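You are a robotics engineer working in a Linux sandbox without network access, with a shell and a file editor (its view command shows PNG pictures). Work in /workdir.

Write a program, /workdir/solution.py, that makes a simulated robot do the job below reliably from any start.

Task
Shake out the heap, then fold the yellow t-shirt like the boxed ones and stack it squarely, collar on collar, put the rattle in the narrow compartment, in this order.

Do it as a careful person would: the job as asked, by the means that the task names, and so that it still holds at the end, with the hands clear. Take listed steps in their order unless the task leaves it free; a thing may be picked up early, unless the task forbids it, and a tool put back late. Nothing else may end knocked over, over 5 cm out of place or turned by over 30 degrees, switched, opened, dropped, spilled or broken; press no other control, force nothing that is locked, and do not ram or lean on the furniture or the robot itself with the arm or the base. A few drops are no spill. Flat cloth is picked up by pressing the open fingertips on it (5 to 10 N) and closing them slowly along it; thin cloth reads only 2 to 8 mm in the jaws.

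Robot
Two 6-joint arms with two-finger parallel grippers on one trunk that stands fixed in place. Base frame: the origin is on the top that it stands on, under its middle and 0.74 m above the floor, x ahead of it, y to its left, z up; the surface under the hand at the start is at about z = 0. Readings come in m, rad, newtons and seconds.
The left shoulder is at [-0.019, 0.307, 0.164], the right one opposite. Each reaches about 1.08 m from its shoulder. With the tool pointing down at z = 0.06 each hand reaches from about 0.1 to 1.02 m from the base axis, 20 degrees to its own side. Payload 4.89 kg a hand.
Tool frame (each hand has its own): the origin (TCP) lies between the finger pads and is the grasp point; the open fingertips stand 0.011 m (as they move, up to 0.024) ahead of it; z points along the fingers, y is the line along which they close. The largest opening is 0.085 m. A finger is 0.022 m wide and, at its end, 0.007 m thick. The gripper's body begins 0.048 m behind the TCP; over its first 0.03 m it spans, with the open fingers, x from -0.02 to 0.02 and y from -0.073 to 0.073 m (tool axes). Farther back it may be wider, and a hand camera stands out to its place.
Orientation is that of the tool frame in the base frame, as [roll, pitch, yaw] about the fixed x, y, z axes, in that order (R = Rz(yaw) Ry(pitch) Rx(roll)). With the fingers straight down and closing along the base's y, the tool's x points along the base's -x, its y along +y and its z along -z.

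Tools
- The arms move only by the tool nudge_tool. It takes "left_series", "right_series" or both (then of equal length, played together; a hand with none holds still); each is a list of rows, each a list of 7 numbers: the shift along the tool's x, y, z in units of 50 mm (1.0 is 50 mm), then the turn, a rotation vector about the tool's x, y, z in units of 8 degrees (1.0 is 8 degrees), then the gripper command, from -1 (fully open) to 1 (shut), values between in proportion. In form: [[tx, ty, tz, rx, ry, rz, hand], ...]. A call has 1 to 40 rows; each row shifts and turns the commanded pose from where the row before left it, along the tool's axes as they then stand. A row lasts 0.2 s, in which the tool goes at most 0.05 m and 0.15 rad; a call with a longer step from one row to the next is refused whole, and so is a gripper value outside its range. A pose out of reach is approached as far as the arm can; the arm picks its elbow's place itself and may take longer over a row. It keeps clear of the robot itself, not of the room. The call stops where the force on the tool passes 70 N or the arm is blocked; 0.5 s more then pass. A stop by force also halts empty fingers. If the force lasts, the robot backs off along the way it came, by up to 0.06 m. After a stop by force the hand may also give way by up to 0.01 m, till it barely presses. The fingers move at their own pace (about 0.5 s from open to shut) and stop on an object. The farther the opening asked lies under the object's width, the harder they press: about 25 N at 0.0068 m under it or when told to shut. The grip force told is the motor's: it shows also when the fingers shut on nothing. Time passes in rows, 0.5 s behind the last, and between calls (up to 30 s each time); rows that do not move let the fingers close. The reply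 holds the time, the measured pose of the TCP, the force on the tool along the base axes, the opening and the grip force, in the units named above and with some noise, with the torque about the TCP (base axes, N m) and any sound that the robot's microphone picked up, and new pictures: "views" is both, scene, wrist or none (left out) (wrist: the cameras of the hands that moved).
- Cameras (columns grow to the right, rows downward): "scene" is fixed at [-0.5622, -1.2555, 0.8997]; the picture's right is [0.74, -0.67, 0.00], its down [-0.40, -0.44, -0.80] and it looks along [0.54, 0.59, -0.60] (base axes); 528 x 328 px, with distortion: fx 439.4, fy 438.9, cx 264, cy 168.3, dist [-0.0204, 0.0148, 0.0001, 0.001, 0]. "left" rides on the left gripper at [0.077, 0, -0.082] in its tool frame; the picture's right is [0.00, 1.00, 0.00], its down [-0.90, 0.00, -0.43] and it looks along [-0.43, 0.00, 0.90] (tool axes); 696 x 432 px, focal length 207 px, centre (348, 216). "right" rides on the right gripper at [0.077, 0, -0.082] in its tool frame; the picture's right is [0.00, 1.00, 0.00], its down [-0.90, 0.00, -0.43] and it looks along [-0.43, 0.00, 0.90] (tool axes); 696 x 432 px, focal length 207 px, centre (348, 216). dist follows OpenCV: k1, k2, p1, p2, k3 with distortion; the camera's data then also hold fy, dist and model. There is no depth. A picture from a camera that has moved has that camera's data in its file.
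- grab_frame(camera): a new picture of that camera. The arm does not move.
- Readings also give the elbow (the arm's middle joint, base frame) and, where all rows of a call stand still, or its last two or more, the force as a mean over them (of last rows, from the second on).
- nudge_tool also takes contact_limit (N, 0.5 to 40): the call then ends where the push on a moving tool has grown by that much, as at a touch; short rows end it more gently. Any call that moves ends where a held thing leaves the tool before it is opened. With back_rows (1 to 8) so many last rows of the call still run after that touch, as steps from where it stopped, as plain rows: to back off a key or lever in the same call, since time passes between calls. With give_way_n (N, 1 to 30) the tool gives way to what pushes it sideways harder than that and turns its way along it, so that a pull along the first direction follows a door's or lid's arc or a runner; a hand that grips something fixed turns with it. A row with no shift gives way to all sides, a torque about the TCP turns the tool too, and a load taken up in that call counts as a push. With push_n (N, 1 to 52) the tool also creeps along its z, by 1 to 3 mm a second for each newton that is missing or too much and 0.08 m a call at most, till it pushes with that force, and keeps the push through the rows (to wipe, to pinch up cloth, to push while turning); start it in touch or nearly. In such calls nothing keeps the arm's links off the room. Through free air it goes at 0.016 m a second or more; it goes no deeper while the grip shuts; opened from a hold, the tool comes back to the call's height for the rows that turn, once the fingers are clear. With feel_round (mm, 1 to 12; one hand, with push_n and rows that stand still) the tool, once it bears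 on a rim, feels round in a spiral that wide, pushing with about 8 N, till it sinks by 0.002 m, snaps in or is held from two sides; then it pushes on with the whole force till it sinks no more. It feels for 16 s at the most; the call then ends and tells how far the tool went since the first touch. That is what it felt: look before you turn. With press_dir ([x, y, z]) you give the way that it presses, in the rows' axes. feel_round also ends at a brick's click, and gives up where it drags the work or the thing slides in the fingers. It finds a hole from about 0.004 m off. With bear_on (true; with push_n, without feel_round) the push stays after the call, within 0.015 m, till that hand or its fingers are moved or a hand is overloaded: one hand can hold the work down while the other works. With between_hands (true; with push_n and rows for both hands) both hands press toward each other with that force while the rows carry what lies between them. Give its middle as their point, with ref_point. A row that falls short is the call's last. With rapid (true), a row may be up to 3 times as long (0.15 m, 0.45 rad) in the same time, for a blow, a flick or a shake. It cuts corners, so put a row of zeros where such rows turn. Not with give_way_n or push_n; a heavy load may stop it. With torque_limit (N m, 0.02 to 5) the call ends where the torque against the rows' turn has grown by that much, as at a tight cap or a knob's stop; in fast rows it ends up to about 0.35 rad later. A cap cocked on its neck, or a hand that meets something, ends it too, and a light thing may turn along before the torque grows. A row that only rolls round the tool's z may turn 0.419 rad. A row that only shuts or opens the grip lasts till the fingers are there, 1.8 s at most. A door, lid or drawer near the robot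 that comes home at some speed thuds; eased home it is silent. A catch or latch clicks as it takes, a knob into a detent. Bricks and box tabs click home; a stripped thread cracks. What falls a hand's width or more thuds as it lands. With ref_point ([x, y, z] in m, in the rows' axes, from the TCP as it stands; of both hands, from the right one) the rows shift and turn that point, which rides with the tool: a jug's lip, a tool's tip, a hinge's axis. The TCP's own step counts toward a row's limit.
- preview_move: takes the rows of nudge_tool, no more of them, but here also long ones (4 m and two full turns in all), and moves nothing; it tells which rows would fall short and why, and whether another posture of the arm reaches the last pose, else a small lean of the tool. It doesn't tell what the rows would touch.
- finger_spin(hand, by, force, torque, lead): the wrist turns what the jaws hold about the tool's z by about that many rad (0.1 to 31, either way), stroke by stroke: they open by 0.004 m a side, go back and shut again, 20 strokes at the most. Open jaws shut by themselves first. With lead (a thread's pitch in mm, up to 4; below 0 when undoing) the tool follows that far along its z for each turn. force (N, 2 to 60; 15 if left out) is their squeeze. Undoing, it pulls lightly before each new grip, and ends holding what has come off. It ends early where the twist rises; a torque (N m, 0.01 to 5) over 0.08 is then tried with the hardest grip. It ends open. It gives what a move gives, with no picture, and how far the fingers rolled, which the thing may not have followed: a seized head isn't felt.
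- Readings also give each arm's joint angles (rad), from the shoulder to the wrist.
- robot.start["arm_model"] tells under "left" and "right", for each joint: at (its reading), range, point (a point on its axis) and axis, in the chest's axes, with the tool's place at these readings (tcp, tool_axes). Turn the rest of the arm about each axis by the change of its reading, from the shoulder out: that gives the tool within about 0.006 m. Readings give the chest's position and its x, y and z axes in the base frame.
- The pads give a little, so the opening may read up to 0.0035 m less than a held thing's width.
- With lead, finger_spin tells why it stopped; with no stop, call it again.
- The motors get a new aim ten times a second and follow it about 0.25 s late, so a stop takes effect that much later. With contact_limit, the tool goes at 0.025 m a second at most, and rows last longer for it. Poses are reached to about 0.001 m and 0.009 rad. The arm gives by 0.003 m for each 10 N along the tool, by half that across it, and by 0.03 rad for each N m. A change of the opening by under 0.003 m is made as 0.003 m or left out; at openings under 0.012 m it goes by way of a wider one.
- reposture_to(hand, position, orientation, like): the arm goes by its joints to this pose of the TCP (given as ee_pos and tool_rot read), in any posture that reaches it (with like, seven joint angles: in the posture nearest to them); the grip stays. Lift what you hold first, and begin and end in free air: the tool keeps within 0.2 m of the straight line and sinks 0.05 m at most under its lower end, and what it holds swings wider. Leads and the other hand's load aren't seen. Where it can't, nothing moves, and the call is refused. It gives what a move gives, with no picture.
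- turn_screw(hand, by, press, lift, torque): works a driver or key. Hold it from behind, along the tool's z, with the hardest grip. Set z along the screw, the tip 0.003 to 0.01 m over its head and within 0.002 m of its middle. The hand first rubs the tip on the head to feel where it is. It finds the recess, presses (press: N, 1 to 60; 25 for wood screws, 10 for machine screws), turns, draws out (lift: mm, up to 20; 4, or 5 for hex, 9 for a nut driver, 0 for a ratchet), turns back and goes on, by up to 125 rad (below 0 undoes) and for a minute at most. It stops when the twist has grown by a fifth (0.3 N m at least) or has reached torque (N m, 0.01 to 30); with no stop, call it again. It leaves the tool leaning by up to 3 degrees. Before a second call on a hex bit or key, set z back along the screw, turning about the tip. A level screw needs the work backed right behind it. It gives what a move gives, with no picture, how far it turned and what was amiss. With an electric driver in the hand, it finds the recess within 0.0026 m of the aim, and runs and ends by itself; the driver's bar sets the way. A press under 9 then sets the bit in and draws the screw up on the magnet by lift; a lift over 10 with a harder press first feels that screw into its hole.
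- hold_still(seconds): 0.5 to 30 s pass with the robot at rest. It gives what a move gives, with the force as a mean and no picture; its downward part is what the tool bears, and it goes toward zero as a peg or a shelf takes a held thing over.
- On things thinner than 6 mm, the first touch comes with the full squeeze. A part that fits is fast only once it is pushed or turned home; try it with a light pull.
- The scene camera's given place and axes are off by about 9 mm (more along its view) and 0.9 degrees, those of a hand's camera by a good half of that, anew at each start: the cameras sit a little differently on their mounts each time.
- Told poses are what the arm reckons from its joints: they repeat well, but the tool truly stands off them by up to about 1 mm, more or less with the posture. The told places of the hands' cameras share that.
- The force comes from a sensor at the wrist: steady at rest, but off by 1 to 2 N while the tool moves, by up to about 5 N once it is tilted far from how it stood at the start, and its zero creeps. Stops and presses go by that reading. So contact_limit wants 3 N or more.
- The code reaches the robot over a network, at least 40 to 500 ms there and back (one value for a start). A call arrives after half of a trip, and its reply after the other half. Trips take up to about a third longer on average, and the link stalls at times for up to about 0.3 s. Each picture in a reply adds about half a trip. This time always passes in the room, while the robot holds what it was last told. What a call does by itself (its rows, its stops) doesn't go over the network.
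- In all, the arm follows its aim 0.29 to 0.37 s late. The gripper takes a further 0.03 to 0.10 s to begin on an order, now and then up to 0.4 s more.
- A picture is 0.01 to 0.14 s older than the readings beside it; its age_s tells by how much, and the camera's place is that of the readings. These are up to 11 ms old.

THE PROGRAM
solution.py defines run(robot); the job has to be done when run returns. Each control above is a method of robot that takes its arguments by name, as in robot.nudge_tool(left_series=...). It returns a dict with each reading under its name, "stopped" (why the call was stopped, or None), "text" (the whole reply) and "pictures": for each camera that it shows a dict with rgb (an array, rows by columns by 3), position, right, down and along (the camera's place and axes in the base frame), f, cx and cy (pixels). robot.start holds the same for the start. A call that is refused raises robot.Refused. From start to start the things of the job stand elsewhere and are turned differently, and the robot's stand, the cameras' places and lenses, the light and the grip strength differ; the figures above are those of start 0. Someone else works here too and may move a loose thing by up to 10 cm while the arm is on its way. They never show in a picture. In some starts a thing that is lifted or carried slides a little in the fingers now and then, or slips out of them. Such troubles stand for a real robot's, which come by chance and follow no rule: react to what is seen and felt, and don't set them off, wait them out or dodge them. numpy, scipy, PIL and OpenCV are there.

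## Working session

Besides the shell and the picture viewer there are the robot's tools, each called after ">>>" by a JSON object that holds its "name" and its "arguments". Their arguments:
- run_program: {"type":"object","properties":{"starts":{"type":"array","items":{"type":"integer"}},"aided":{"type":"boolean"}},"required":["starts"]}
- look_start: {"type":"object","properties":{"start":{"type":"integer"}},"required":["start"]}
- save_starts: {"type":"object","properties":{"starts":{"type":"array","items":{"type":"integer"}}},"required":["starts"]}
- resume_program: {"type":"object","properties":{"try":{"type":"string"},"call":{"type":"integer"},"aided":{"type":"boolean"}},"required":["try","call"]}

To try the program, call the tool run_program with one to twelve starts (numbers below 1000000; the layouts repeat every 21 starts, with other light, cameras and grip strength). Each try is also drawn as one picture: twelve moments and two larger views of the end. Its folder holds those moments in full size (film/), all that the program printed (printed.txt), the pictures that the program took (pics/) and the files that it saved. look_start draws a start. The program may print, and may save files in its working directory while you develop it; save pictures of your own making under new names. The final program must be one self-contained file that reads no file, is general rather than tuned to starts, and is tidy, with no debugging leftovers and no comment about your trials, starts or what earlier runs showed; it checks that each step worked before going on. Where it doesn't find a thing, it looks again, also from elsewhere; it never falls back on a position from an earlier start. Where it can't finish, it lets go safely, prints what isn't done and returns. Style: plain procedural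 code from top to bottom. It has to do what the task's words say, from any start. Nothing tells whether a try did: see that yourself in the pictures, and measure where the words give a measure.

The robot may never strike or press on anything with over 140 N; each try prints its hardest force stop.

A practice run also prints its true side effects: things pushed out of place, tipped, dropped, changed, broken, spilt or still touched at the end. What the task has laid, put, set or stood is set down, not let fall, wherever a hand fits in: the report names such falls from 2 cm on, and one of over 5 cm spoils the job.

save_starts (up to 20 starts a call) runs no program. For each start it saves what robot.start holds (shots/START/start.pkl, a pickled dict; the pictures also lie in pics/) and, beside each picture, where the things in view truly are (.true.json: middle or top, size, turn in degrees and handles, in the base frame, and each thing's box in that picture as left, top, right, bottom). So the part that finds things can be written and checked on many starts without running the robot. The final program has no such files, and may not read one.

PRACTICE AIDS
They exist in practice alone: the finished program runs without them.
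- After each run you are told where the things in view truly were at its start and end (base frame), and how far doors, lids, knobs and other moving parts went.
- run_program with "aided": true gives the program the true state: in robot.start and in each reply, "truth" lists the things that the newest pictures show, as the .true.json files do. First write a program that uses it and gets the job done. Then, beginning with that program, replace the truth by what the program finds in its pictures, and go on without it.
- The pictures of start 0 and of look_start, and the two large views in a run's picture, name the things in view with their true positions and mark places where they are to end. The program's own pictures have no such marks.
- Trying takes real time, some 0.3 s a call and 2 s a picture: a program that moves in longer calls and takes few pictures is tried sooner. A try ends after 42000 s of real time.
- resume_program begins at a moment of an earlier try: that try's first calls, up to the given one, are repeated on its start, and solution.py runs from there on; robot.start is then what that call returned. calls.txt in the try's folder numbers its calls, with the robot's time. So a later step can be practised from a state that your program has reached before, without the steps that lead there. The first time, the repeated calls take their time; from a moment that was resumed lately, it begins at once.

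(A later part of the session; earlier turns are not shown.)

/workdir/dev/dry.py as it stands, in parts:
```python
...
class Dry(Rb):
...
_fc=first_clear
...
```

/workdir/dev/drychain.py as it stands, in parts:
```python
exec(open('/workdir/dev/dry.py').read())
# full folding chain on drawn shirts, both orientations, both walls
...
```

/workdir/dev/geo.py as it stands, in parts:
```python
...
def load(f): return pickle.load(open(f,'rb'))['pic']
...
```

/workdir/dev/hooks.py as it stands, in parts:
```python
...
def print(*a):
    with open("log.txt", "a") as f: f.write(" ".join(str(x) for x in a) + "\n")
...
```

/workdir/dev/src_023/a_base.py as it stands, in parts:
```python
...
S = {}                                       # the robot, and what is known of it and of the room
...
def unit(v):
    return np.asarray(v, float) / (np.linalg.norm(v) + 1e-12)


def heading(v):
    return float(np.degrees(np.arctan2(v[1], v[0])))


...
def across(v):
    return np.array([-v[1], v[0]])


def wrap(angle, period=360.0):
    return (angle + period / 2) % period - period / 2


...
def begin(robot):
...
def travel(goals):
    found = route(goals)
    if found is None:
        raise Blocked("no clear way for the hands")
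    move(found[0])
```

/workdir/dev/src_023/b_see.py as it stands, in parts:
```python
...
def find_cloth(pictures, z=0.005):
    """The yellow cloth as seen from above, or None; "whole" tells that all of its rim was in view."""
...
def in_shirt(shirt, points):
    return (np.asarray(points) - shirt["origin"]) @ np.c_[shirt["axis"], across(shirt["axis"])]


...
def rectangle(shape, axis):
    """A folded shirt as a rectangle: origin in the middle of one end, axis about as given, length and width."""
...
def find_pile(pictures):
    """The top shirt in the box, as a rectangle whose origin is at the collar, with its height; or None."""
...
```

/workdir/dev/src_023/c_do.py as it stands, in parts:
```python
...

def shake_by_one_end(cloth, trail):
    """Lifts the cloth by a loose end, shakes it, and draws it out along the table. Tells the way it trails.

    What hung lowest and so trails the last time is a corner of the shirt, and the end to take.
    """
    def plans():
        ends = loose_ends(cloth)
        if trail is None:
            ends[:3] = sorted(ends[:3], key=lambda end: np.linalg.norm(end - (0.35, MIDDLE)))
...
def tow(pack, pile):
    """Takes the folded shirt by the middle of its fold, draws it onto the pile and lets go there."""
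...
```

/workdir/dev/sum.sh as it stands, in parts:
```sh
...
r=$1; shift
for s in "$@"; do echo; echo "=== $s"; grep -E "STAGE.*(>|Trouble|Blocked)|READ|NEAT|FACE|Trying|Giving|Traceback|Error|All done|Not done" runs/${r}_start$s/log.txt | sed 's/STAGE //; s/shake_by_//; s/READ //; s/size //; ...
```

View /workdir/v/a.png

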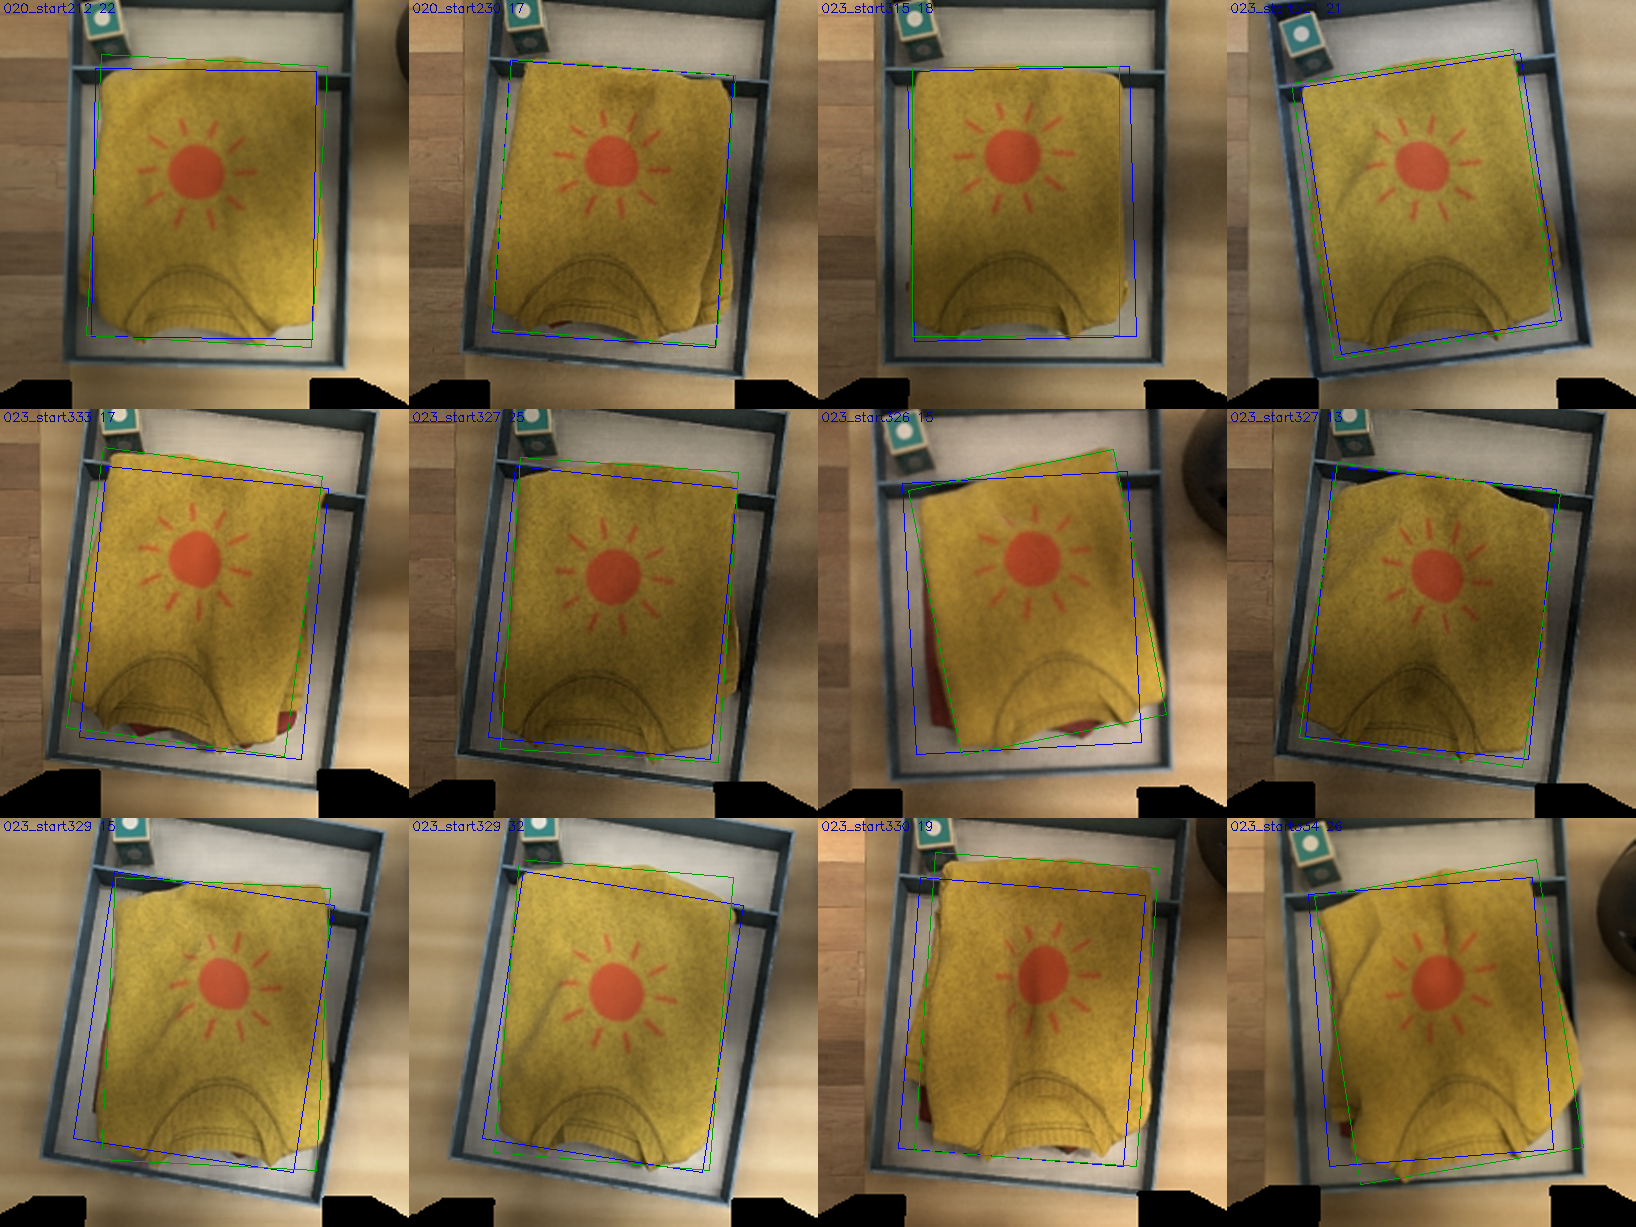

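View /workdir/v/b.png

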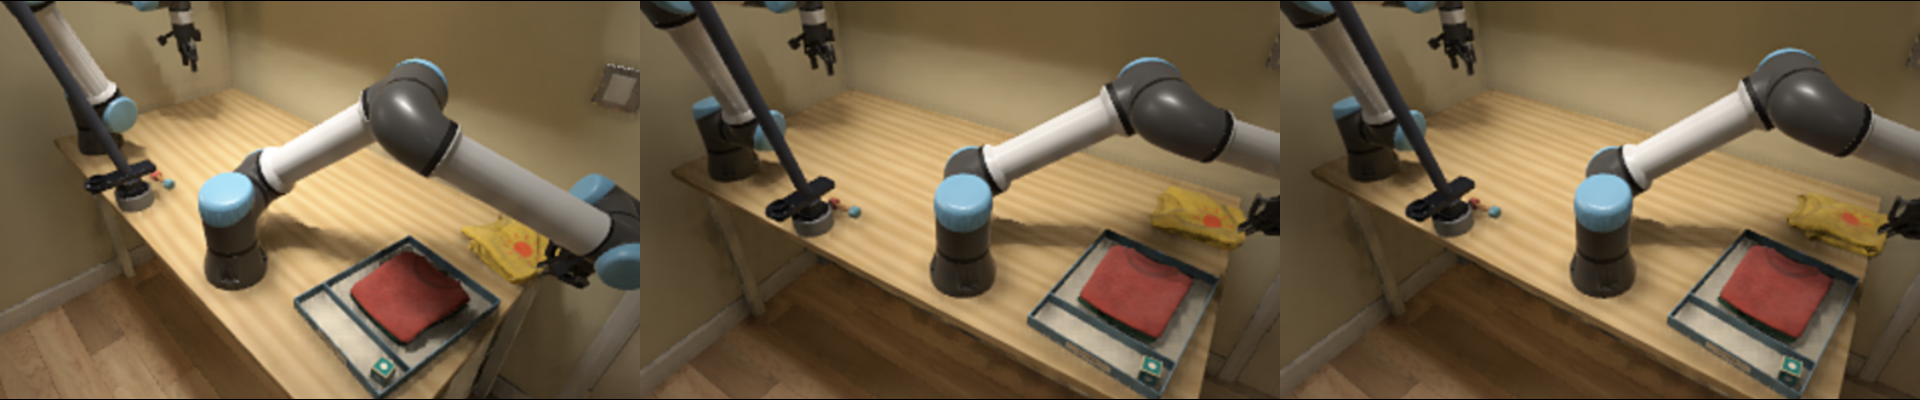

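```bash
cd /workdir; python - <<'E'
import pickle
for r,n in [('023_start315',18),('023_start330',19),('023_start334',26),('023_start326',15)]:
    d=pickle.load(open(f'/workdir/runs/{r}/p{n:03d}_cloth.pkl','rb'))
    for t in d['truth']:
        if 'shirt' in t['name']: print(r,t)
    print(d['z'], d['pictures'][0]['position'])
E
for s in 329 330 331 332 333 334; do echo "=== $s"; grep -E "STAGE.*<|NEAT|FACE|Starting|Trying|Giving|READ|VARIANT" runs/023_start$s/log.txt | sed 's/STAGE //; s/shake_by_//; s/READ //; s/size //; s/score //; s/front True/F/; s/front False/b/; s/flat True/FLAT/; s/flat False//; s/hem True/HEM/; s/hem False//; s/origin=//; s/axis=//; s/ col .* hem [0-9.\/]*//' | cut -c1-150 ; done | tail -n +50
```

```text
023_start315 {'name': 'yellow t-shirt', 'centre': [0.208, -0.782, 0.061], 'corners': [[0.121, -0.7, 0.064], [0.108, -0.863, 0.067], [0.311, -0.873, 0.061], [0.3, -0.691, 0.051]], 'top_z': 0.08, 'own_corners': [[0.304, -0.702, 0.053], [0.302, -0.829, 0.052], [0.234, -0.827, 0.066], [0.215, -0.738, 0.066]], 'lies_open': 0.26, 'neck': [0.317, -0.79, 0.048]}
023_start315 {'name': 'folded red t-shirt', 'centre': [0.215, -0.779, 0.035], 'size': [0.189, 0.229, 0.021], 'yaw': -90.0, 'tilt': 0, 'foot_top_z': [0.025, 0.046]}
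023_start315 {'name': 'folded green t-shirt', 'centre': [0.224, -0.778, 0.014], 'size': [0.189, 0.229, 0.021], 'yaw': -91.0, 'tilt': 0, 'foot_top_z': [0.002, 0.026]}
0.06300000000000003 [ 0.27756364 -0.78286334  0.3402193 ]
023_start330 {'name': 'yellow t-shirt', 'centre': [0.25, -0.658, 0.059], 'corners': [[0.148, -0.727, 0.07], [0.367, -0.742, 0.068], [0.357, -0.565, 0.046], [0.155, -0.567, 0.066]], 'top_z': 0.087, 'own_corners': [[0.337, -0.585, 0.05], [0.323, -0.751, 0.061], [0.295, -0.753, 0.062], [0.273, -0.601, 0.055]], 'lies_open': 0.3, 'neck': [0.373, -0.653, 0.047]}
023_start330 {'name': 'folded red t-shirt', 'centre': [0.269, -0.669, 0.035], 'size': [0.189, 0.229, 0.021], 'yaw': -94.0, 'tilt': 0, 'foot_top_z': [0.025, 0.046]}
023_start330 {'name': 'folded green t-shirt', 'centre': [0.277, -0.672, 0.014], 'size': [0.189, 0.229, 0.021], 'yaw': -96.0, 'tilt': 0, 'foot_top_z': [0.002, 0.026]}
0.059000000000000025 [ 0.33527234 -0.66909027  0.34667303]
023_start334 {'name': 'yellow t-shirt', 'centre': [0.175, -0.649, 0.06], 'corners': [[0.073, -0.585, 0.074], [0.102, -0.755, 0.055], [0.299, -0.718, 0.062], [0.247, -0.542, 0.058]], 'top_z': 0.089, 'own_corners': [[0.26, -0.583, 0.047], [0.259, -0.701, 0.051], [0.217, -0.614, 0.054], [0.151, -0.615, 0.054]], 'lies_open': 0.3, 'neck': [0.303, -0.634, 0.047]}
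023_start334 {'name': 'folded red t-shirt', 'centre': [0.187, -0.661, 0.035], 'size': [0.189, 0.229, 0.021], 'yaw': -86.0, 'tilt': 0, 'foot_top_z': [0.025, 0.046]}
023_start334 {'name': 'folded green t-shirt', 'centre': [0.196, -0.656, 0.014], 'size': [0.189, 0.229, 0.021], 'yaw': -87.0, 'tilt': 0, 'foot_top_z': [0.002, 0.026]}
0.05700000000000002 [ 0.25549951 -0.66006543  0.34521924]
023_start326 {'name': 'yellow t-shirt', 'centre': [0.206, -0.643, 0.059], 'corners': [[0.093, -0.587, 0.068], [0.134, -0.744, 0.053], [0.329, -0.705, 0.064], [0.289, -0.538, 0.061]], 'top_z': 0.079, 'own_corners': [[0.291, -0.576, 0.065], [0.314, -0.661, 0.052], [0.216, -0.685, 0.055], [0.203, -0.608, 0.054]], 'lies_open': 0.26, 'neck': [0.312, -0.618, 0.047]}
023_start326 {'name': 'folded red t-shirt', 'centre': [0.22, -0.655, 0.035], 'size': [0.189, 0.229, 0.021], 'yaw': -86.0, 'tilt': 0, 'foot_top_z': [0.025, 0.046]}
023_start326 {'name': 'folded green t-shirt', 'centre': [0.231, -0.651, 0.014], 'size': [0.189, 0.229, 0.021], 'yaw': -88.0, 'tilt': 0, 'foot_top_z': [0.002, 0.026]}
0.059000000000000025 [ 0.28075023 -0.65548475  0.33813354]
t=422 < shake_out [ 0.235 -0.031] [ 0.998 -0.064]
t=441 < fold_side [ 0.235 -0.031] [ 0.998 -0.062]
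t=458 < fold_side [0.241 0.016] [ 0.988 -0.157]
NEAT p027 True [0.244 0.017] [ 0.986 -0.164] length=0.431 width=0.169 want 0.418 0.179 out 0.003 0.007
t=476 < fold_hem [0.245 0.014] [ 0.989 -0.145] length=0.228 width=0.174
NEAT p028 True [0.245 0.014] [ 0.989 -0.145] length=0.228 width=0.174 want 0.217 0.185 out 0.007 0.002
t=494 < turn_over [ 0.645 -0.031] [-0.998  0.068] length=0.241 width=0.176
NEAT p029 True [ 0.645 -0.031] [-0.998  0.068] length=0.241 width=0.176 want 0.225 0.185 out 0.004 0.002
FACE True 0.0023 [ 0.126 -0.003]
NEAT p031 True [ 0.645 -0.03 ] [-0.998  0.067] length=0.241 width=0.176 want 0.225 0.186 out 0.003 0.002
t=531 < tow 
NEAT p032 False [ 0.343 -0.715] [-0.996  0.084] length=0.245 width=0.18 want 0.225 0.186 out 0.002 0.003
t=535 < see_stack False
Starting over: the shirt does not lie neatly on the pile
Giving up: the shirt would not come out neat
t=537 < set_down 
=== 330
VARIANT True ((0.006, 0), (0.018, 0.004), (0.03, 0.016))
p003 0.030 0.48 b  
t=32 < one_end 
p004 0.048 0.63 b  
t=54 < far_ends 
p005 0.052 0.63 b  
t=75 < one_end 
p006 0.039 0.51 b  
t=98 < far_ends 
p007 0.051 0.58 b  
t=119 < one_end 
p008 0.032 0.55 b  
t=142 < one_end 
p009 0.047 0.56 b  
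t=165 < far_ends 
p010 0.104 1.53 F  
t=188 < shoulders 
p011 0.129 0.92 b  HEM
t=207 < hem 
p012 0.133 1.45 b FLAT HEM
t=210 < shake_out [ 0.205 -0.057] [0.999 0.039]
t=227 < fold_side [ 0.206 -0.057] [0.999 0.038]
t=242 < fold_side [ 0.209 -0.055] [1.    0.023]
NEAT p014 True [ 0.21  -0.057] [0.999 0.036] length=0.44 width=0.174 want 0.418 0.182 out 0.007 0.004
t=257 < fold_hem [ 0.213 -0.06 ] [0.999 0.038] length=0.225 width=0.186
NEAT p015 True [ 0.213 -0.06 ] [0.999 0.038] length=0.225 width=0.186 want 0.219 0.188 out 0.003 0.002
t=274 < turn_over [ 0.65  -0.036] [-0.996 -0.084] length=0.242 width=0.19
NEAT p016 True [ 0.65  -0.036] [-0.996 -0.084] length=0.242 width=0.19 want 0.227 0.188 out 0.012 0.003
FACE True 0.0019 [ 0.138 -0.005]
NEAT p018 True [ 0.65  -0.036] [-0.996 -0.085] length=0.242 width=0.191 want 0.227 0.188 out 0.011 0.003
t=309 < tow 
NEAT p019 False [ 0.384 -0.667] [-0.997  0.073] length=0.249 width=0.186 want 0.227 0.188 out 0.014 0.003
t=313 < see_stack False
Starting over: the shirt does not lie neatly on the pile
p019 0.043 0.56 F  
t=332 < one_end 
p020 0.048 0.61 F  
t=356 < one_end 
p021 0.048 0.49 b  
t=376 < far_ends 
p022 0.077 0.72 F  
t=398 < one_end 
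p023 0.064 0.68 F  
t=402 < shake_out Trouble the shirt would not lie flat
Starting over: the shirt would not lie flat
t=404 < set_down 
Giving up: the shirt would not come out neat
t=406 < set_down 
=== 331
VARIANT None ((0.006, 0), (0.018, 0.004), (0.03, 0.016))
p004 0.030 0.47 b  
t=39 < one_end 
p005 0.046 0.70 b  
t=64 < far_ends 
p006 0.053 0.79 b  
t=88 < one_end 
p007 0.039 0.54 b  
t=114 < far_ends 
p008 0.065 0.84 b  
t=140 < one_end 
p009 0.059 0.67 b  
t=166 < far_ends 
p010 0.068 0.74 b  
t=190 < one_end 
p011 0.048 0.62 b  
t=217 < far_ends 
p012 0.046 0.52 F  
t=241 < one_end 
p013 0.055 0.73 F  
t=268 < far_ends 
p014 0.077 0.54 F  HEM
t=291 < hem 
p015 0.097 0.66 F  
t=316 < one_end 
p016 0.048 0.66 F  
t=342 < far_ends 
p017 0.083 0.80 b  HEM
t=368 < hem 
p018 0.119 1.07 b  HEM
t=390 < shoulders 
p019 0.126 0.86 b  HEM
t=412 < hem 
p020 0.134 1.54 b FLAT HEM
t=415 < shake_out [ 0.214 -0.048] [1.   0.03]
t=434 < fold_side [ 0.217 -0.046] [0.999 0.034]
t=451 < fold_side [ 0.218 -0.04 ] [1.    0.012]
NEAT p022 True [ 0.219 -0.045] [1.    0.015] length=0.435 width=0.166 want 0.418 0.180 out 0.003 0.007
t=468 < fold_hem [ 0.22  -0.045] [ 1.    -0.007] length=0.226 width=0.173
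NEAT p023 True [ 0.22  -0.045] [ 1.    -0.007] length=0.226 width=0.173 want 0.218 0.186 out 0.006 0.003
t=488 < turn_over [ 0.665 -0.057] [-0.999  0.046] length=0.246 width=0.2
NEAT p024 False [ 0.665 -0.057] [-0.999  0.046] length=0.246 width=0.2 want 0.226 0.186 out 0.013 0.002
Starting over: the folded shirt did not turn over neatly
t=490 < set_down 
Giving up: the shirt would not come out neat
t=496 < set_down 
=== 332
VARIANT True None
p003 0.029 0.49 b  
t=30 < one_end 
p004 0.048 0.78 b  
t=54 < far_ends 
p005 0.051 0.73 b  
t=75 < one_end 
p006 0.045 0.61 b  
t=100 < far_ends 
p007 0.093 1.28 b  
t=121 < shoulders 
p008 0.111 0.66 F  HEM
t=142 < hem 
p009 0.123 1.17 b FLAT HEM
t=162 < shoulders 
p010 0.122 0.83 F  HEM
t=182 < hem 
p011 0.128 1.47 b FLAT HEM
t=186 < shake_out [ 0.64  -0.039] [-1.     0.006]
t=205 < fold_side [ 0.638 -0.041] [-1.     0.024]
t=222 < fold_side [ 0.638 -0.076] [-1.     0.028]
NEAT p013 True [ 0.63 -0.09] [-0.99   0.138] length=0.396 width=0.166 want 0.418 0.180 out 0.005 0.005
t=239 < fold_hem [ 0.63 -0.09] [-0.99   0.144] length=0.219 width=0.175
NEAT p014 True [ 0.63 -0.09] [-0.99   0.144] length=0.219 width=0.175 want 0.218 0.186 out 0.006 0.003
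t=256 < turn_over [ 0.236 -0.031] [ 0.989 -0.15 ] length=0.247 width=0.188
NEAT p015 False [ 0.236 -0.031] [ 0.989 -0.15 ] length=0.247 width=0.188 want 0.226 0.186 out 0.013 0.003
Starting over: the folded shirt did not turn over neatly
t=258 < set_down 
p016 0.038 0.58 F  
t=282 < one_end 
p017 0.058 0.69 b  
t=306 < far_ends 
p018 0.081 0.86 b  HEM
t=326 < hem 
p019 0.119 0.94 b  HEM
t=347 < shoulders 
p020 0.110 0.72 F  HEM
t=366 < hem 
p021 0.119 1.07 b  HEM
t=384 < shoulders 
p022 0.111 0.78 F  
t=409 < one_end 
p023 0.059 0.56 F  
t=413 < shake_out Trouble the shirt would not lie flat
Starting over: the shirt would not lie flat
t=415 < set_down 
Giving up: the shirt would not come out neat
t=418 < set_down 
=== 333
VARIANT None None
p004 0.030 0.47 b  
t=33 < one_end 
p005 0.051 0.70 b  
t=47 < far_ends Trouble a hand lost the cloth
Trying again: a hand lost the cloth
t=60 < set_down 
p006 0.066 0.57 F  
t=81 < far_ends 
p007 0.084 1.21 b  HEM
t=100 < hem 
p008 0.111 0.65 b  HEM
t=102 < shoulders Blocked the edge is not in the open
t=120 < hem 
p009 0.124 1.15 b  HEM
t=140 < shoulders 
p010 0.132 1.38 b FLAT HEM
t=142 < shake_out [ 0.644 -0.039] [-1.    -0.004]
t=157 < fold_side [ 0.646 -0.034] [-1.   -0.02]
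t=171 < fold_side [ 0.644 -0.043] [-1.    -0.004]
NEAT p012 True [ 0.645 -0.026] [-0.999 -0.046] length=0.433 width=0.178 want 0.418 0.180 out 0.002 0.002
t=187 < fold_hem [ 0.642 -0.025] [-0.998 -0.067] length=0.216 width=0.178
NEAT p013 True [ 0.642 -0.025] [-0.998 -0.067] length=0.216 width=0.178 want 0.217 0.186 out 0.006 0.002
t=204 < turn_over [ 0.243 -0.049] [0.997 0.071] length=0.228 width=0.182
NEAT p014 True [ 0.243 -0.049] [0.997 0.071] length=0.228 width=0.182 want 0.225 0.186 out 0.004 0.002
FACE True 0.0022 [0.141 0.005]
NEAT p016 True [ 0.242 -0.049] [0.997 0.072] length=0.228 width=0.181 want 0.227 0.186 out 0.005 0.002
t=239 < tow 
NEAT p017 True [ 0.377 -0.791] [-0.991  0.132] length=0.235 width=0.183 want 0.227 0.186 out 0.007 0.003
FACE True 0.0023 [0.151 0.001]
t=243 < see_stack True
t=303 < put_rattle_away 
t=304 < set_down 
=== 334
VARIANT True ((0.006, 0), (0.018, 0.004), (0.03, 0.016))
p003 0.029 0.46 b  
t=36 < one_end 
p004 0.050 0.70 b  
t=63 < far_ends 
p005 0.087 1.21 b  
t=85 < shoulders 
p006 0.113 0.64 F  HEM
t=111 < hem 
p007 0.128 1.40 b FLAT HEM
t=134 < shoulders 
p008 0.119 0.73 F  HEM
t=158 < hem 
p009 0.124 1.21 b FLAT HEM
t=181 < shoulders 
p010 0.116 0.76 F  HEM
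t=205 < hem 
p011 0.123 1.11 b FLAT HEM
t=208 < shake_out [ 0.648 -0.054] [-0.999  0.045]
t=225 < fold_side [ 0.647 -0.053] [-0.999  0.043]
t=247 < fold_side [ 0.645 -0.058] [-0.999  0.055]
NEAT p013 False [ 0.648 -0.059] [-0.998  0.064] length=0.413 width=0.19 want 0.418 0.182 out 0.005 0.007
t=247 < fold_hem Trouble the sides are not folded neatly
Starting over: the sides are not folded neatly
t=250 < set_down 
p014 0.074 0.49 b  
t=273 < one_end 
p015 0.041 0.65 b  
t=299 < far_ends 
p016 0.072 0.55 F  
t=323 < one_end 
p017 0.059 0.66 F  
t=351 < far_ends 
p018 0.101 0.70 F  HEM
t=374 < hem 
p019 0.126 1.23 b FLAT HEM
t=378 < shake_out [ 0.644 -0.045] [-1.     0.019]
t=401 < fold_side [ 0.643 -0.046] [-1.     0.019]
t=421 < fold_side [ 0.64  -0.051] [-0.999  0.036]
NEAT p021 True [ 0.637 -0.045] [-1.     0.006] length=0.408 width=0.179 want 0.418 0.182 out 0.002 0.008
t=438 < fold_hem [ 0.63  -0.052] [-0.999  0.055] length=0.219 width=0.187
NEAT p022 True [ 0.63  -0.052] [-0.999  0.055] length=0.219 width=0.187 want 0.221 0.188 out 0.003 0.001
t=458 < turn_over [ 0.242 -0.046] [1.    0.013] length=0.236 width=0.188
NEAT p023 True [ 0.242 -0.046] [1.    0.013] length=0.236 width=0.188 want 0.229 0.188 out 0.010 0.001
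FACE True 0.0020 [ 0.142 -0.001]
NEAT p025 True [ 0.243 -0.047] [1.    0.015] length=0.235 width=0.188 want 0.227 0.188 out 0.009 0.001
t=497 < tow 
t=501 < see_stack False
Starting over: the shirt does not lie neatly on the pile
Giving up: the shirt would not come out neat
t=504 < set_down 
```

```bash
cd /workdir; r=runs/023_start333; ls -la --time-style=full-iso $r $r/pics | cut -c24-140 | head -70; head -c 1500 $r/calls.txt; cat $r/printed.txt | head; cat $r/pics/$(ls $r/pics | grep json | head -1)
```

```text
nt    4096 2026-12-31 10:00:40.832453615 +0000 .
nt    4096 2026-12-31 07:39:52.620144839 +0000 ..
nt    2684 1970-01-01 00:00:00.000000000 +0000 calls.txt
nt    4096 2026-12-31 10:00:40.816453614 +0000 film
nt 1591799 1970-01-01 00:00:00.000000000 +0000 film.png
nt   23505 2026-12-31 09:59:55.373720993 +0000 log.txt
nt 3009330 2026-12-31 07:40:07.226630665 +0000 p001_cloth.pkl
nt 4512838 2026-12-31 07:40:20.724145866 +0000 p002_cloth.pkl
nt 3009192 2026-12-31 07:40:49.983637497 +0000 p003_pile.pkl
nt 1505435 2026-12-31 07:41:06.573215148 +0000 p004_cloth.pkl
nt 3008691 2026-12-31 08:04:36.272062813 +0000 p005_cloth.pkl
nt 3008691 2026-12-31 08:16:33.858633242 +0000 p006_cloth.pkl
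nt 3008691 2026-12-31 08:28:11.540520477 +0000 p007_cloth.pkl
nt 3008691 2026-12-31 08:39:43.797424275 +0000 p008_cloth.pkl
nt 3008691 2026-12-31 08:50:49.880830123 +0000 p009_cloth.pkl
nt 3008691 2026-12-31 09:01:10.878165929 +0000 p010_cloth.pkl
nt 3008691 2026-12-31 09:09:51.211821965 +0000 p011_cloth.pkl
nt 3008691 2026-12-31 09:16:41.172357137 +0000 p012_cloth.pkl
nt 1504922 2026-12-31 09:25:11.728235177 +0000 p013_cloth.pkl
nt 1504922 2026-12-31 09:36:44.247538640 +0000 p014_cloth.pkl
nt 3009192 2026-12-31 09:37:17.760402333 +0000 p015_pile.pkl
nt 1504922 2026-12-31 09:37:37.182144055 +0000 p016_cloth.pkl
nt 1505693 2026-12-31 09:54:50.800440821 +0000 p017_cloth.pkl
nt 1505614 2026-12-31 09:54:59.983196809 +0000 p018_comp.pkl
nt 1504901 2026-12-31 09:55:26.313415560 +0000 p019_rattle.pkl
nt 1504901 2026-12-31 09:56:03.003107633 +0000 p020_rattle.pkl
nt 1504901 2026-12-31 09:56:56.686361473 +0000 p021_rattle.pkl
nt 1505293 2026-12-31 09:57:09.174203669 +0000 p022_rattle.pkl
nt 1504901 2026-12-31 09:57:23.753512280 +0000 p023_rattle.pkl
nt 1504901 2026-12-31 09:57:38.950024484 +0000 p024_rattle.pkl
nt 1504901 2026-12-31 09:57:54.788447546 +0000 p025_rattle.pkl
nt 1505415 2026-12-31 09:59:38.600117782 +0000 p026_rattle.pkl
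nt    4096 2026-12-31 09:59:38.567906704 +0000 pics
nt       0 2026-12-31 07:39:52.025834741 +0000 printed.txt
nt   78812 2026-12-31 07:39:51.469841834 +0000 solution.py



t   4096 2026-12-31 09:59:38.567906704 +0000 .
t   4096 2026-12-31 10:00:40.832453615 +0000 ..
t    189 1970-01-01 00:00:00.000000000 +0000 000_left.json
t 314367 1970-01-01 00:00:00.000000000 +0000 000_left.png
t    196 1970-01-01 00:00:00.000000000 +0000 000_right.json
t 347360 1970-01-01 00:00:00.000000000 +0000 000_right.png
t    276 1970-01-01 00:00:00.000000000 +0000 000_scene.json
t 243713 1970-01-01 00:00:00.000000000 +0000 000_scene.png
t    196 1970-01-01 00:00:00.000000000 +0000 002_left.json
t 302407 1970-01-01 00:00:00.000000000 +0000 002_left.png
t    195 1970-01-01 00:00:00.000000000 +0000 003_right.json
t 344295 1970-01-01 00:00:00.000000000 +0000 003_right.png
t    197 1970-01-01 00:00:00.000000000 +0000 006_right.json
t 339903 1970-01-01 00:00:00.000000000 +0000 006_right.png
t    194 1970-01-01 00:00:00.000000000 +0000 008_right.json
t 358892 1970-01-01 00:00:00.000000000 +0000 008_right.png
t    197 1970-01-01 00:00:00.000000000 +0000 011_right.json
t 362928 1970-01-01 00:00:00.000000000 +0000 011_right.png
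t    196 1970-01-01 00:00:00.000000000 +0000 013_right.json
t 341836 1970-01-01 00:00:00.000000000 +0000 013_right.png
t    198 1970-01-01 00:00:00.000000000 +0000 022_left.json
t 354500 1970-01-01 00:00:00.000000000 +0000 022_left.png
t    196 1970-01-01 00:00:00.000000000 +0000 023_right.json
t 357905 1970-01-01 00:00:00.000000000 +0000 023_right.png
t    197 1970-01-01 00:00:00.000000000 +0000 034_left.json
t 360767 1970-01-01 00:00:00.000000000 +0000 034_left.png
t    199 1970-01-01 00:00:00.000000000 +0000 035_right.json
t 362302 1970-01-01 00:00:00.000000000 +0000 035_right.png
t    198 1970-01-01 00:00:00.000000000 +0000 045_left.json
t 355147 1970-01-01 00:00:00.000000000 +0000 045_left.png
1 2.5 s nudge_tool
2 2.6 s grab_frame
3 2.8 s grab_frame
4 5.0 s nudge_tool
5 5.1 s grab_frame
6 8.3 s nudge_tool
7 8.3 s grab_frame
8 10.2 s nudge_tool
9 10.3 s grab_frame
10 13.0 s nudge_tool
11 13.1 s grab_frame
12 18.6 s nudge_tool
13 24.1 s nudge_tool
14 26.5 s nudge_tool
15 33.4 s nudge_tool
16 37.3 s nudge_tool
17 37.4 s grab_frame
18 37.6 s grab_frame
19 41.0 s nudge_tool
20 44.3 s nudge_tool
21 47.4 s nudge_tool
22 56.5 s nudge_tool
23 59.5 s nudge_tool
24 62.8 s nudge_tool
25 62.9 s grab_frame
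26 63.0 s grab_frame
27 66.3 s nudge_tool
28 69.9 s nudge_tool
29 72.5 s nudge_tool
30 76.5 s nudge_tool
31 80.8 s nudge_tool
32 83.0 s nudge_tool
33 83.0 s grab_frame
34 83.2 s grab_frame
35 87.3 s nudge_tool
36 91.6 s nudge_tool
37 94.8 s nudge_tool
38 99.9 s nudge_tool
39 102.2 s nudge_tool
40 102.3 s grab_frame
41 102.5 s grab_frame
42 106.8 s nudge_tool
43 110.9 s nudge_tool
44 115.3 s nudge_tool
45 120.5 s nudge_tool
46 122.8 s nudge_tool
47 122.9 s grab_frame
48 123.0 s grab_frame
49 127.4 s nudge_tool
50 131.5 s nudge_tool
51 134.6 s nudge_tool
52 139.6 s nudge_tool
53 141.7 s nudge_tool
54 141.8 s grab_frame
55 141.9 s grab_frame
56 147.4 s nudge_tool
57 149.3 s nudge_tool
58 153.3 s nudge_tool
59 156.8 s nudge_tool
60 156.9 s grab_frame
61 157.1 s grab_frame
62 161.7 s nudge_tool
63 163.7 s nudge_tool
64 167.7 s nudge_tool
65 171.3 s nudge_tool
66 171.4 s grab_frame
67 171.6 s grab_frame
68 176.2 s nudge_tool
69 178.3 s nudge_tool
70 183.4 s nudge_tool
71 187.0 s nud{"position": [0.4838, -0.0114, 0.4114], "right": [-0.0033, 1.0, 0.0], "down": [0.9028, 0.0029, 0.43], "along": [0.43, 0.0015, -0.9028], "f": 207.4, "cx": 348.0, "cy": 216.0, "age_s": 0.042}
```

```bash
cd /workdir; cat dev/off.py; cat dev/cache.py; git log --oneline 2>/dev/null | head -3; ls dev; grep -n "def shake_by_two" -A48 runs/020_start212/solution.py | head -80; grep -n "def shake_by_far_ends" -A6 runs/020_start212/solution.py
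```

```text
# offline helpers: load the source parts and feed them saved pictures
import sys, pickle, glob, time, json, os
from PIL import Image
for f in sorted(glob.glob('/workdir/src/[a-y]_*.py')): exec(compile(open(f).read(), f, 'exec'))
np.set_printoptions(precision=3, suppress=True, linewidth=200)
class Rb:
    class Refused(Exception): pass
    def __init__(s, st): s.start=pickle.load(open(f'/workdir/shots/{st%21 if st%21<20 else 0}/start.pkl','rb'))
    def grab_frame(s, camera): return {'pictures':{camera:s.pic}}
def feed(pic, hand='right'):
    A=np.array([[0,1,0],[-0.9026,0,-0.4305],[-0.4305,0,0.9026]]); B=np.array([pic['right'],pic['down'],pic['along']])
    R=B.T@A; S['tool'][hand]=(pic['position']-R@[0.077,0,-0.082],R); S['robot'].pic=pic
    return take_picture(hand)
def old(f, hand='right'): return feed(pickle.load(open(f,'rb'))['pic'],hand)
def rgb_top(pics, area, z=0.005):
    return np.dstack([blend(pics,[p['rgb'][...,k] for p in pics],area,z)[0] for k in range(3)]).clip(0,255).astype(np.uint8).copy()
def dots(im, area, pts, c, r=0):
    for q in np.atleast_2d(pts): cv2.circle(im,(int(round((q[1]-area[1])/PIXEL)),int(round((q[0]-area[0])/PIXEL))),r,c,1)
def sheet(out, ims, cols, sc=1):
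    h=max(i.shape[0] for i in ims); w=max(i.shape[1] for i in ims)
    ims=[np.pad(i,((0,h-i.shape[0]),(0,w-i.shape[1]),(0,0))) for i in ims]
    while len(ims)%cols: ims.append(ims[0]*0)
    im=np.vstack([np.hstack(ims[i:i+cols]) for i in range(0,len(ims),cols)])
    if sc!=1: im=cv2.resize(im,None,fx=sc,fy=sc,interpolation=cv2.INTER_AREA if sc<1 else cv2.INTER_CUBIC)
    Image.fromarray(im).save(out)
def label(im,t,y=12): cv2.putText(im,t,(3,y),0,0.42,(0,0,160))
def shows(sh): return ' '.join('%s %.1f/%.1f'%(k[:3],*sh['shows'][k]) for k in ('collar','shoulder','sleeve','cuff','side','hem'))
# cache outlines of all saved cloth states
exec(open('/workdir/dev/off.py').read())
C=pickle.load(open('/tmp/cloths.pkl','rb')) if os.path.exists('/tmp/cloths.pkl') and not os.environ.get('FRESH') else {}
for f in sorted(glob.glob('/workdir/runs/*/p*_cloth.pkl')):
    k=f[14:-10]
    if k in C: continue
    d=pickle.load(open(f,'rb')); S['wall']=d['wall']
    try: c=find_cloth(d['pictures'],d['z'])
    except Exception as e: print(k,e); continue
    t=[t for t in d.get('truth') or [] if t['name'].startswith('yellow')]
    if c is not None: C[k]=(c,t[0] if t else None,d['wall'])
pickle.dump(C,open('/tmp/cloths.pkl','wb')); print(len(C))
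base.py
big.py
c_do_008.py
c_do_012.py
cache.py
dry.py
drychain.py
e1.py
e10.py
e11.py
e12.py
e13.py
e2.py
e3.py
e4.py
e5.py
e6.py
e7.py
e8.py
e9.py
fake.py
fit.py
geo.py
hooks.py
kin.py
lib0.py
mk.sh
off.py
ov.py
peeks.py
sheet.py
show.py
src_017
src_019
src_020
src_023
sum.sh
ws.py
920:def shake_by_two(grips, hang, way_for, longest=None, margin=0.125, sweep=0.0):
921-    """Lifts the cloth by two grips (place, closing heading, opening), shakes it and lays it down. Tells the way it trails.
922-
923-    It is laid away from the robot (way 1), up to a margin from the wall, or toward the robot (way -1).
924-    With longest, the hands first part by up to that much, till they feel the cloth taut between them.
925-    """
926-    def shake_and_lay(way, apart, yaws, lean):
927-        far = min(S["wall"], 0.73) - margin
928-        first, last = (0.175, far) if way > 0 else (far + 0.03 + 0.0006 * lean, 0.245 if apart < 0.33 else 0.30)
929-        down = side_by_side(last, apart, 0.007, yaws, pace=0.028)
930-        return (chain(side_by_side(0.31, apart, hang, yaws), shaking(HANDS, hang), side_by_side(first, apart, hang, yaws, lean)),
931-                chain(side_by_side(last - 0.05 * way, apart, 0.03, yaws), down,
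932-                      {hand: letting_go(down[hand][0][:2], 0.007, (way * sweep, 0)) for hand in HANDS}))
933-
934-    def plans():
935-        for left, right in sorted((grips, grips[::-1]), key=lambda pair: pair[1][0][1] - pair[0][0][1]):
936-            grip, line = {"left": left, "right": right}, left[0] - right[0]
937-            swing, middle = wrap(90 - heading(line)), (left[0] + right[0]) / 2
938-            if abs(swing) > 115:
939-                continue
940-            way = way_for(swing)
941-            apart = min(np.linalg.norm(line) + 0.003, 0.50)
942-            options = {hand: yaws_for(hand, grip[hand][1], swing) for hand in HANDS}
943-            for pick, splay in (((0, 0), 0), ((0, 0), 9), ((0, 1), 0), ((1, 0), 0)):
944-                yaw = {hand: options[hand][k] for hand, k in zip(HANDS, pick)}
945-                spots = {hand: at(grip[hand][0], PRESS, yaw[hand], SIDE[hand] * splay * unit(line), grip[hand][2]) for hand in HANDS}
946-                held = {hand: yaw[hand] + swing for hand in HANDS}
947-                halfway = {hand: [at(z=0.025), at((middle + (0.31, MIDDLE)) / 2 + SIDE[hand] * apart / 2 * along(90 - swing / 2),
948-                                                  0.6 * hang, held[hand] - swing / 2)] for hand in HANDS}
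949-                lift = chain(halfway, side_by_side(0.31, apart, hang, held))
950-                for lean in (-22, -32, -42) if way > 0 else (0, 25, 40, 52):
951-                    yield {"spots": spots, "lift": lift, "held": held, "way_to_lay": way, "lean": lean, "apart": apart,
952-                           "path": chain(lift, *shake_and_lay(way, max(apart, (longest or 0) - 0.06), held, lean))}
953-
954-    plan = first_clear(plans())
955-    apart = plan["apart"]
956-    press(plan)
957-    move(chain(closing(plan), plan["lift"]))
958-    if longest and holding(HANDS):
959-        move(side_by_side(0.31, longest, hang, plan["held"], pace=0.004), contact_limit=3.0)
960-        apart = np.linalg.norm(S["pose"]["left"][:2] - S["pose"]["right"][:2]) - 0.016
961-    for path, rapid in zip(shake_and_lay(plan["way_to_lay"], apart, plan["held"], plan["lean"]), (True, False)):
962-        if not holding(HANDS):
963-            raise Trouble("a hand lost the cloth")
964-        move(path, rapid=rapid)
965-    return (-plan["way_to_lay"], 0)
966-
967-
968-def shake_by_far_ends(cloth):
968:def shake_by_far_ends(cloth):
969-    grips = [(place, inward + 90, 0.045) for place, inward in (tip_of(cloth, end) for end in far_ends(cloth))]
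970-    return shake_by_two(grips, 0.32, lambda swing: -1, longest=0.54)
971-
972-
973-def edge_grips(cloth, shirt, edge, half_apart, inward):
974-    """Two grips just inside the edge that runs across the shirt at about u = edge."""
```

```bash
cd /workdir; cat > /tmp/t25.py <<'E'
exec(open('/workdir/dev/dry.py').read())
import io,contextlib
L=[('020_start212',22),('020_start230',17),('023_start315',18),('023_start321',21),('023_start333',17),('023_start327',25),('023_start326',15),('023_start327',13),('023_start329',15),('023_start329',32),('023_start330',19),('023_start334',26)]
def first_clear(plans):
    global P
    P=_fc(plans); return P
for r,n in L:
    d=pickle.load(open(f'/workdir/runs/{r}/p{n:03d}_cloth.pkl','rb'))
    begin(Dry(0)); S['wall']=d['wall']
    pf=[f for f in sorted(glob.glob(f'/workdir/runs/{r}/p*_pile.pkl')) if int(f.split('/')[-1][1:4])<n][-1]
    pile=find_pile(pickle.load(open(pf,'rb'))['pictures'])
    c=find_cloth(d['pictures'],d['z']); pk=rectangle(c,pile['axis'])
    t=[t for t in d['truth'] if t['name'].startswith('yellow')][0]
    d0=pickle.load(open(f'/workdir/runs/{r}/p{n-1:03d}_cloth.pkl','rb')); c0=find_cloth(d0['pictures'],d0['z'])
    t0=[t for t in d0['truth'] if t['name'].startswith('yellow')][0]
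    p0=rectangle(c0,unit(np.subtract(t0['centre'],t0['neck'])[:2]))
    travel({}); tow(p0,pile)
    e=P['course'][-1]
    print(r,n,'pile',pile['origin'],'%.0f'%wrap(heading(pile['axis'])-180),'turn %.1f'%wrap(heading(pk['axis'])-heading(pile['axis'])),'neck v %.3f'%in_shirt(pile,t['neck'][:2])[1],
      'before: hd %.0f neck %.3f com %.3f print %.3f'%(heading(p0['axis']),in_shirt(p0,t0['neck'][:2])[1],in_shirt(p0,t0['centre'][:2])[1],in_shirt(p0,np.median(c0['print'],axis=0))[1]),'tilt %.0f'%np.degrees(P['slant']),'end yaw %.0f lean'%e[3],np.round([e[4:6]@pile['axis'],e[4:6]@across(pile['axis'])]),'com after %.3f'%in_shirt(pile,t['centre'][:2])[1])
E
python /tmp/t25.py
```

```text
020_start212 22 pile [ 0.351 -0.691] -1 turn -2.3 neck v 0.002 before: hd -178 neck 0.013 com -0.002 print 0.007 tilt 35 end yaw -95 lean [-35. -10.] com after -0.005
020_start230 17 pile [ 0.336 -0.732] -4 turn -0.4 neck v 0.016 before: hd -174 neck 0.013 com -0.001 print 0.003 tilt 35 end yaw -94 lean [-35.   0.] com after -0.002
023_start315 18 pile [ 0.327 -0.778] 1 turn -1.3 neck v 0.012 before: hd 6 neck 0.009 com -0.001 print 0.005 tilt 35 end yaw -89 lean [-35.  -0.] com after 0.001
023_start321 21 pile [ 0.32  -0.777] 9 turn 0.1 neck v 0.010 before: hd 168 neck -0.006 com -0.000 print -0.008 tilt 35 end yaw -81 lean [-35.   0.] com after 0.004
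023_start333 17 pile [ 0.382 -0.779] -6 turn -1.9 neck v 0.022 before: hd 4 neck 0.021 com -0.002 print 0.005 tilt 35 end yaw -96 lean [-35.   0.] com after 0.003
023_start327 25 pile [ 0.314 -0.78 ] -6 turn 1.8 neck v 0.004 before: hd 179 neck 0.015 com -0.007 print 0.002 tilt 35 end yaw -96 lean [-35.   0.] com after -0.011
023_start326 15 pile [ 0.329 -0.649] 3 turn 8.3 neck v -0.031 before: hd 0 neck 0.002 com 0.001 print -0.003 tilt 35 end yaw -93 lean [-31. -20.] com after -0.012
023_start327 13 pile [ 0.313 -0.78 ] -6 turn -2.0 neck v 0.009 before: hd 1 neck 0.008 com 0.002 print -0.003 tilt 35 end yaw -96 lean [-35.   0.] com after 0.002
023_start329 15 pile [ 0.338 -0.723] -9 turn 5.7 neck v -0.023 before: hd -8 neck 0.003 com 0.001 print -0.007 tilt 35 end yaw -102 lean [-35. -10.] com after -0.011
023_start329 32 pile [ 0.338 -0.723] -9 turn 4.0 neck v -0.001 before: hd 176 neck 0.004 com 0.001 print -0.003 tilt 35 end yaw -103 lean [-35. -10.] com after 0.001
023_start330 19 pile [ 0.384 -0.678] -5 turn 0.4 neck v -0.024 before: hd -175 neck -0.010 com 0.001 print -0.005 tilt 35 end yaw -101 lean [-31. -20.] com after -0.010
023_start334 26 pile [ 0.3   -0.651] 4 turn 4.8 neck v -0.016 before: hd 1 neck 0.014 com -0.000 print 0.000 tilt 35 end yaw -92 lean [-31. -20.] com after -0.011
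```

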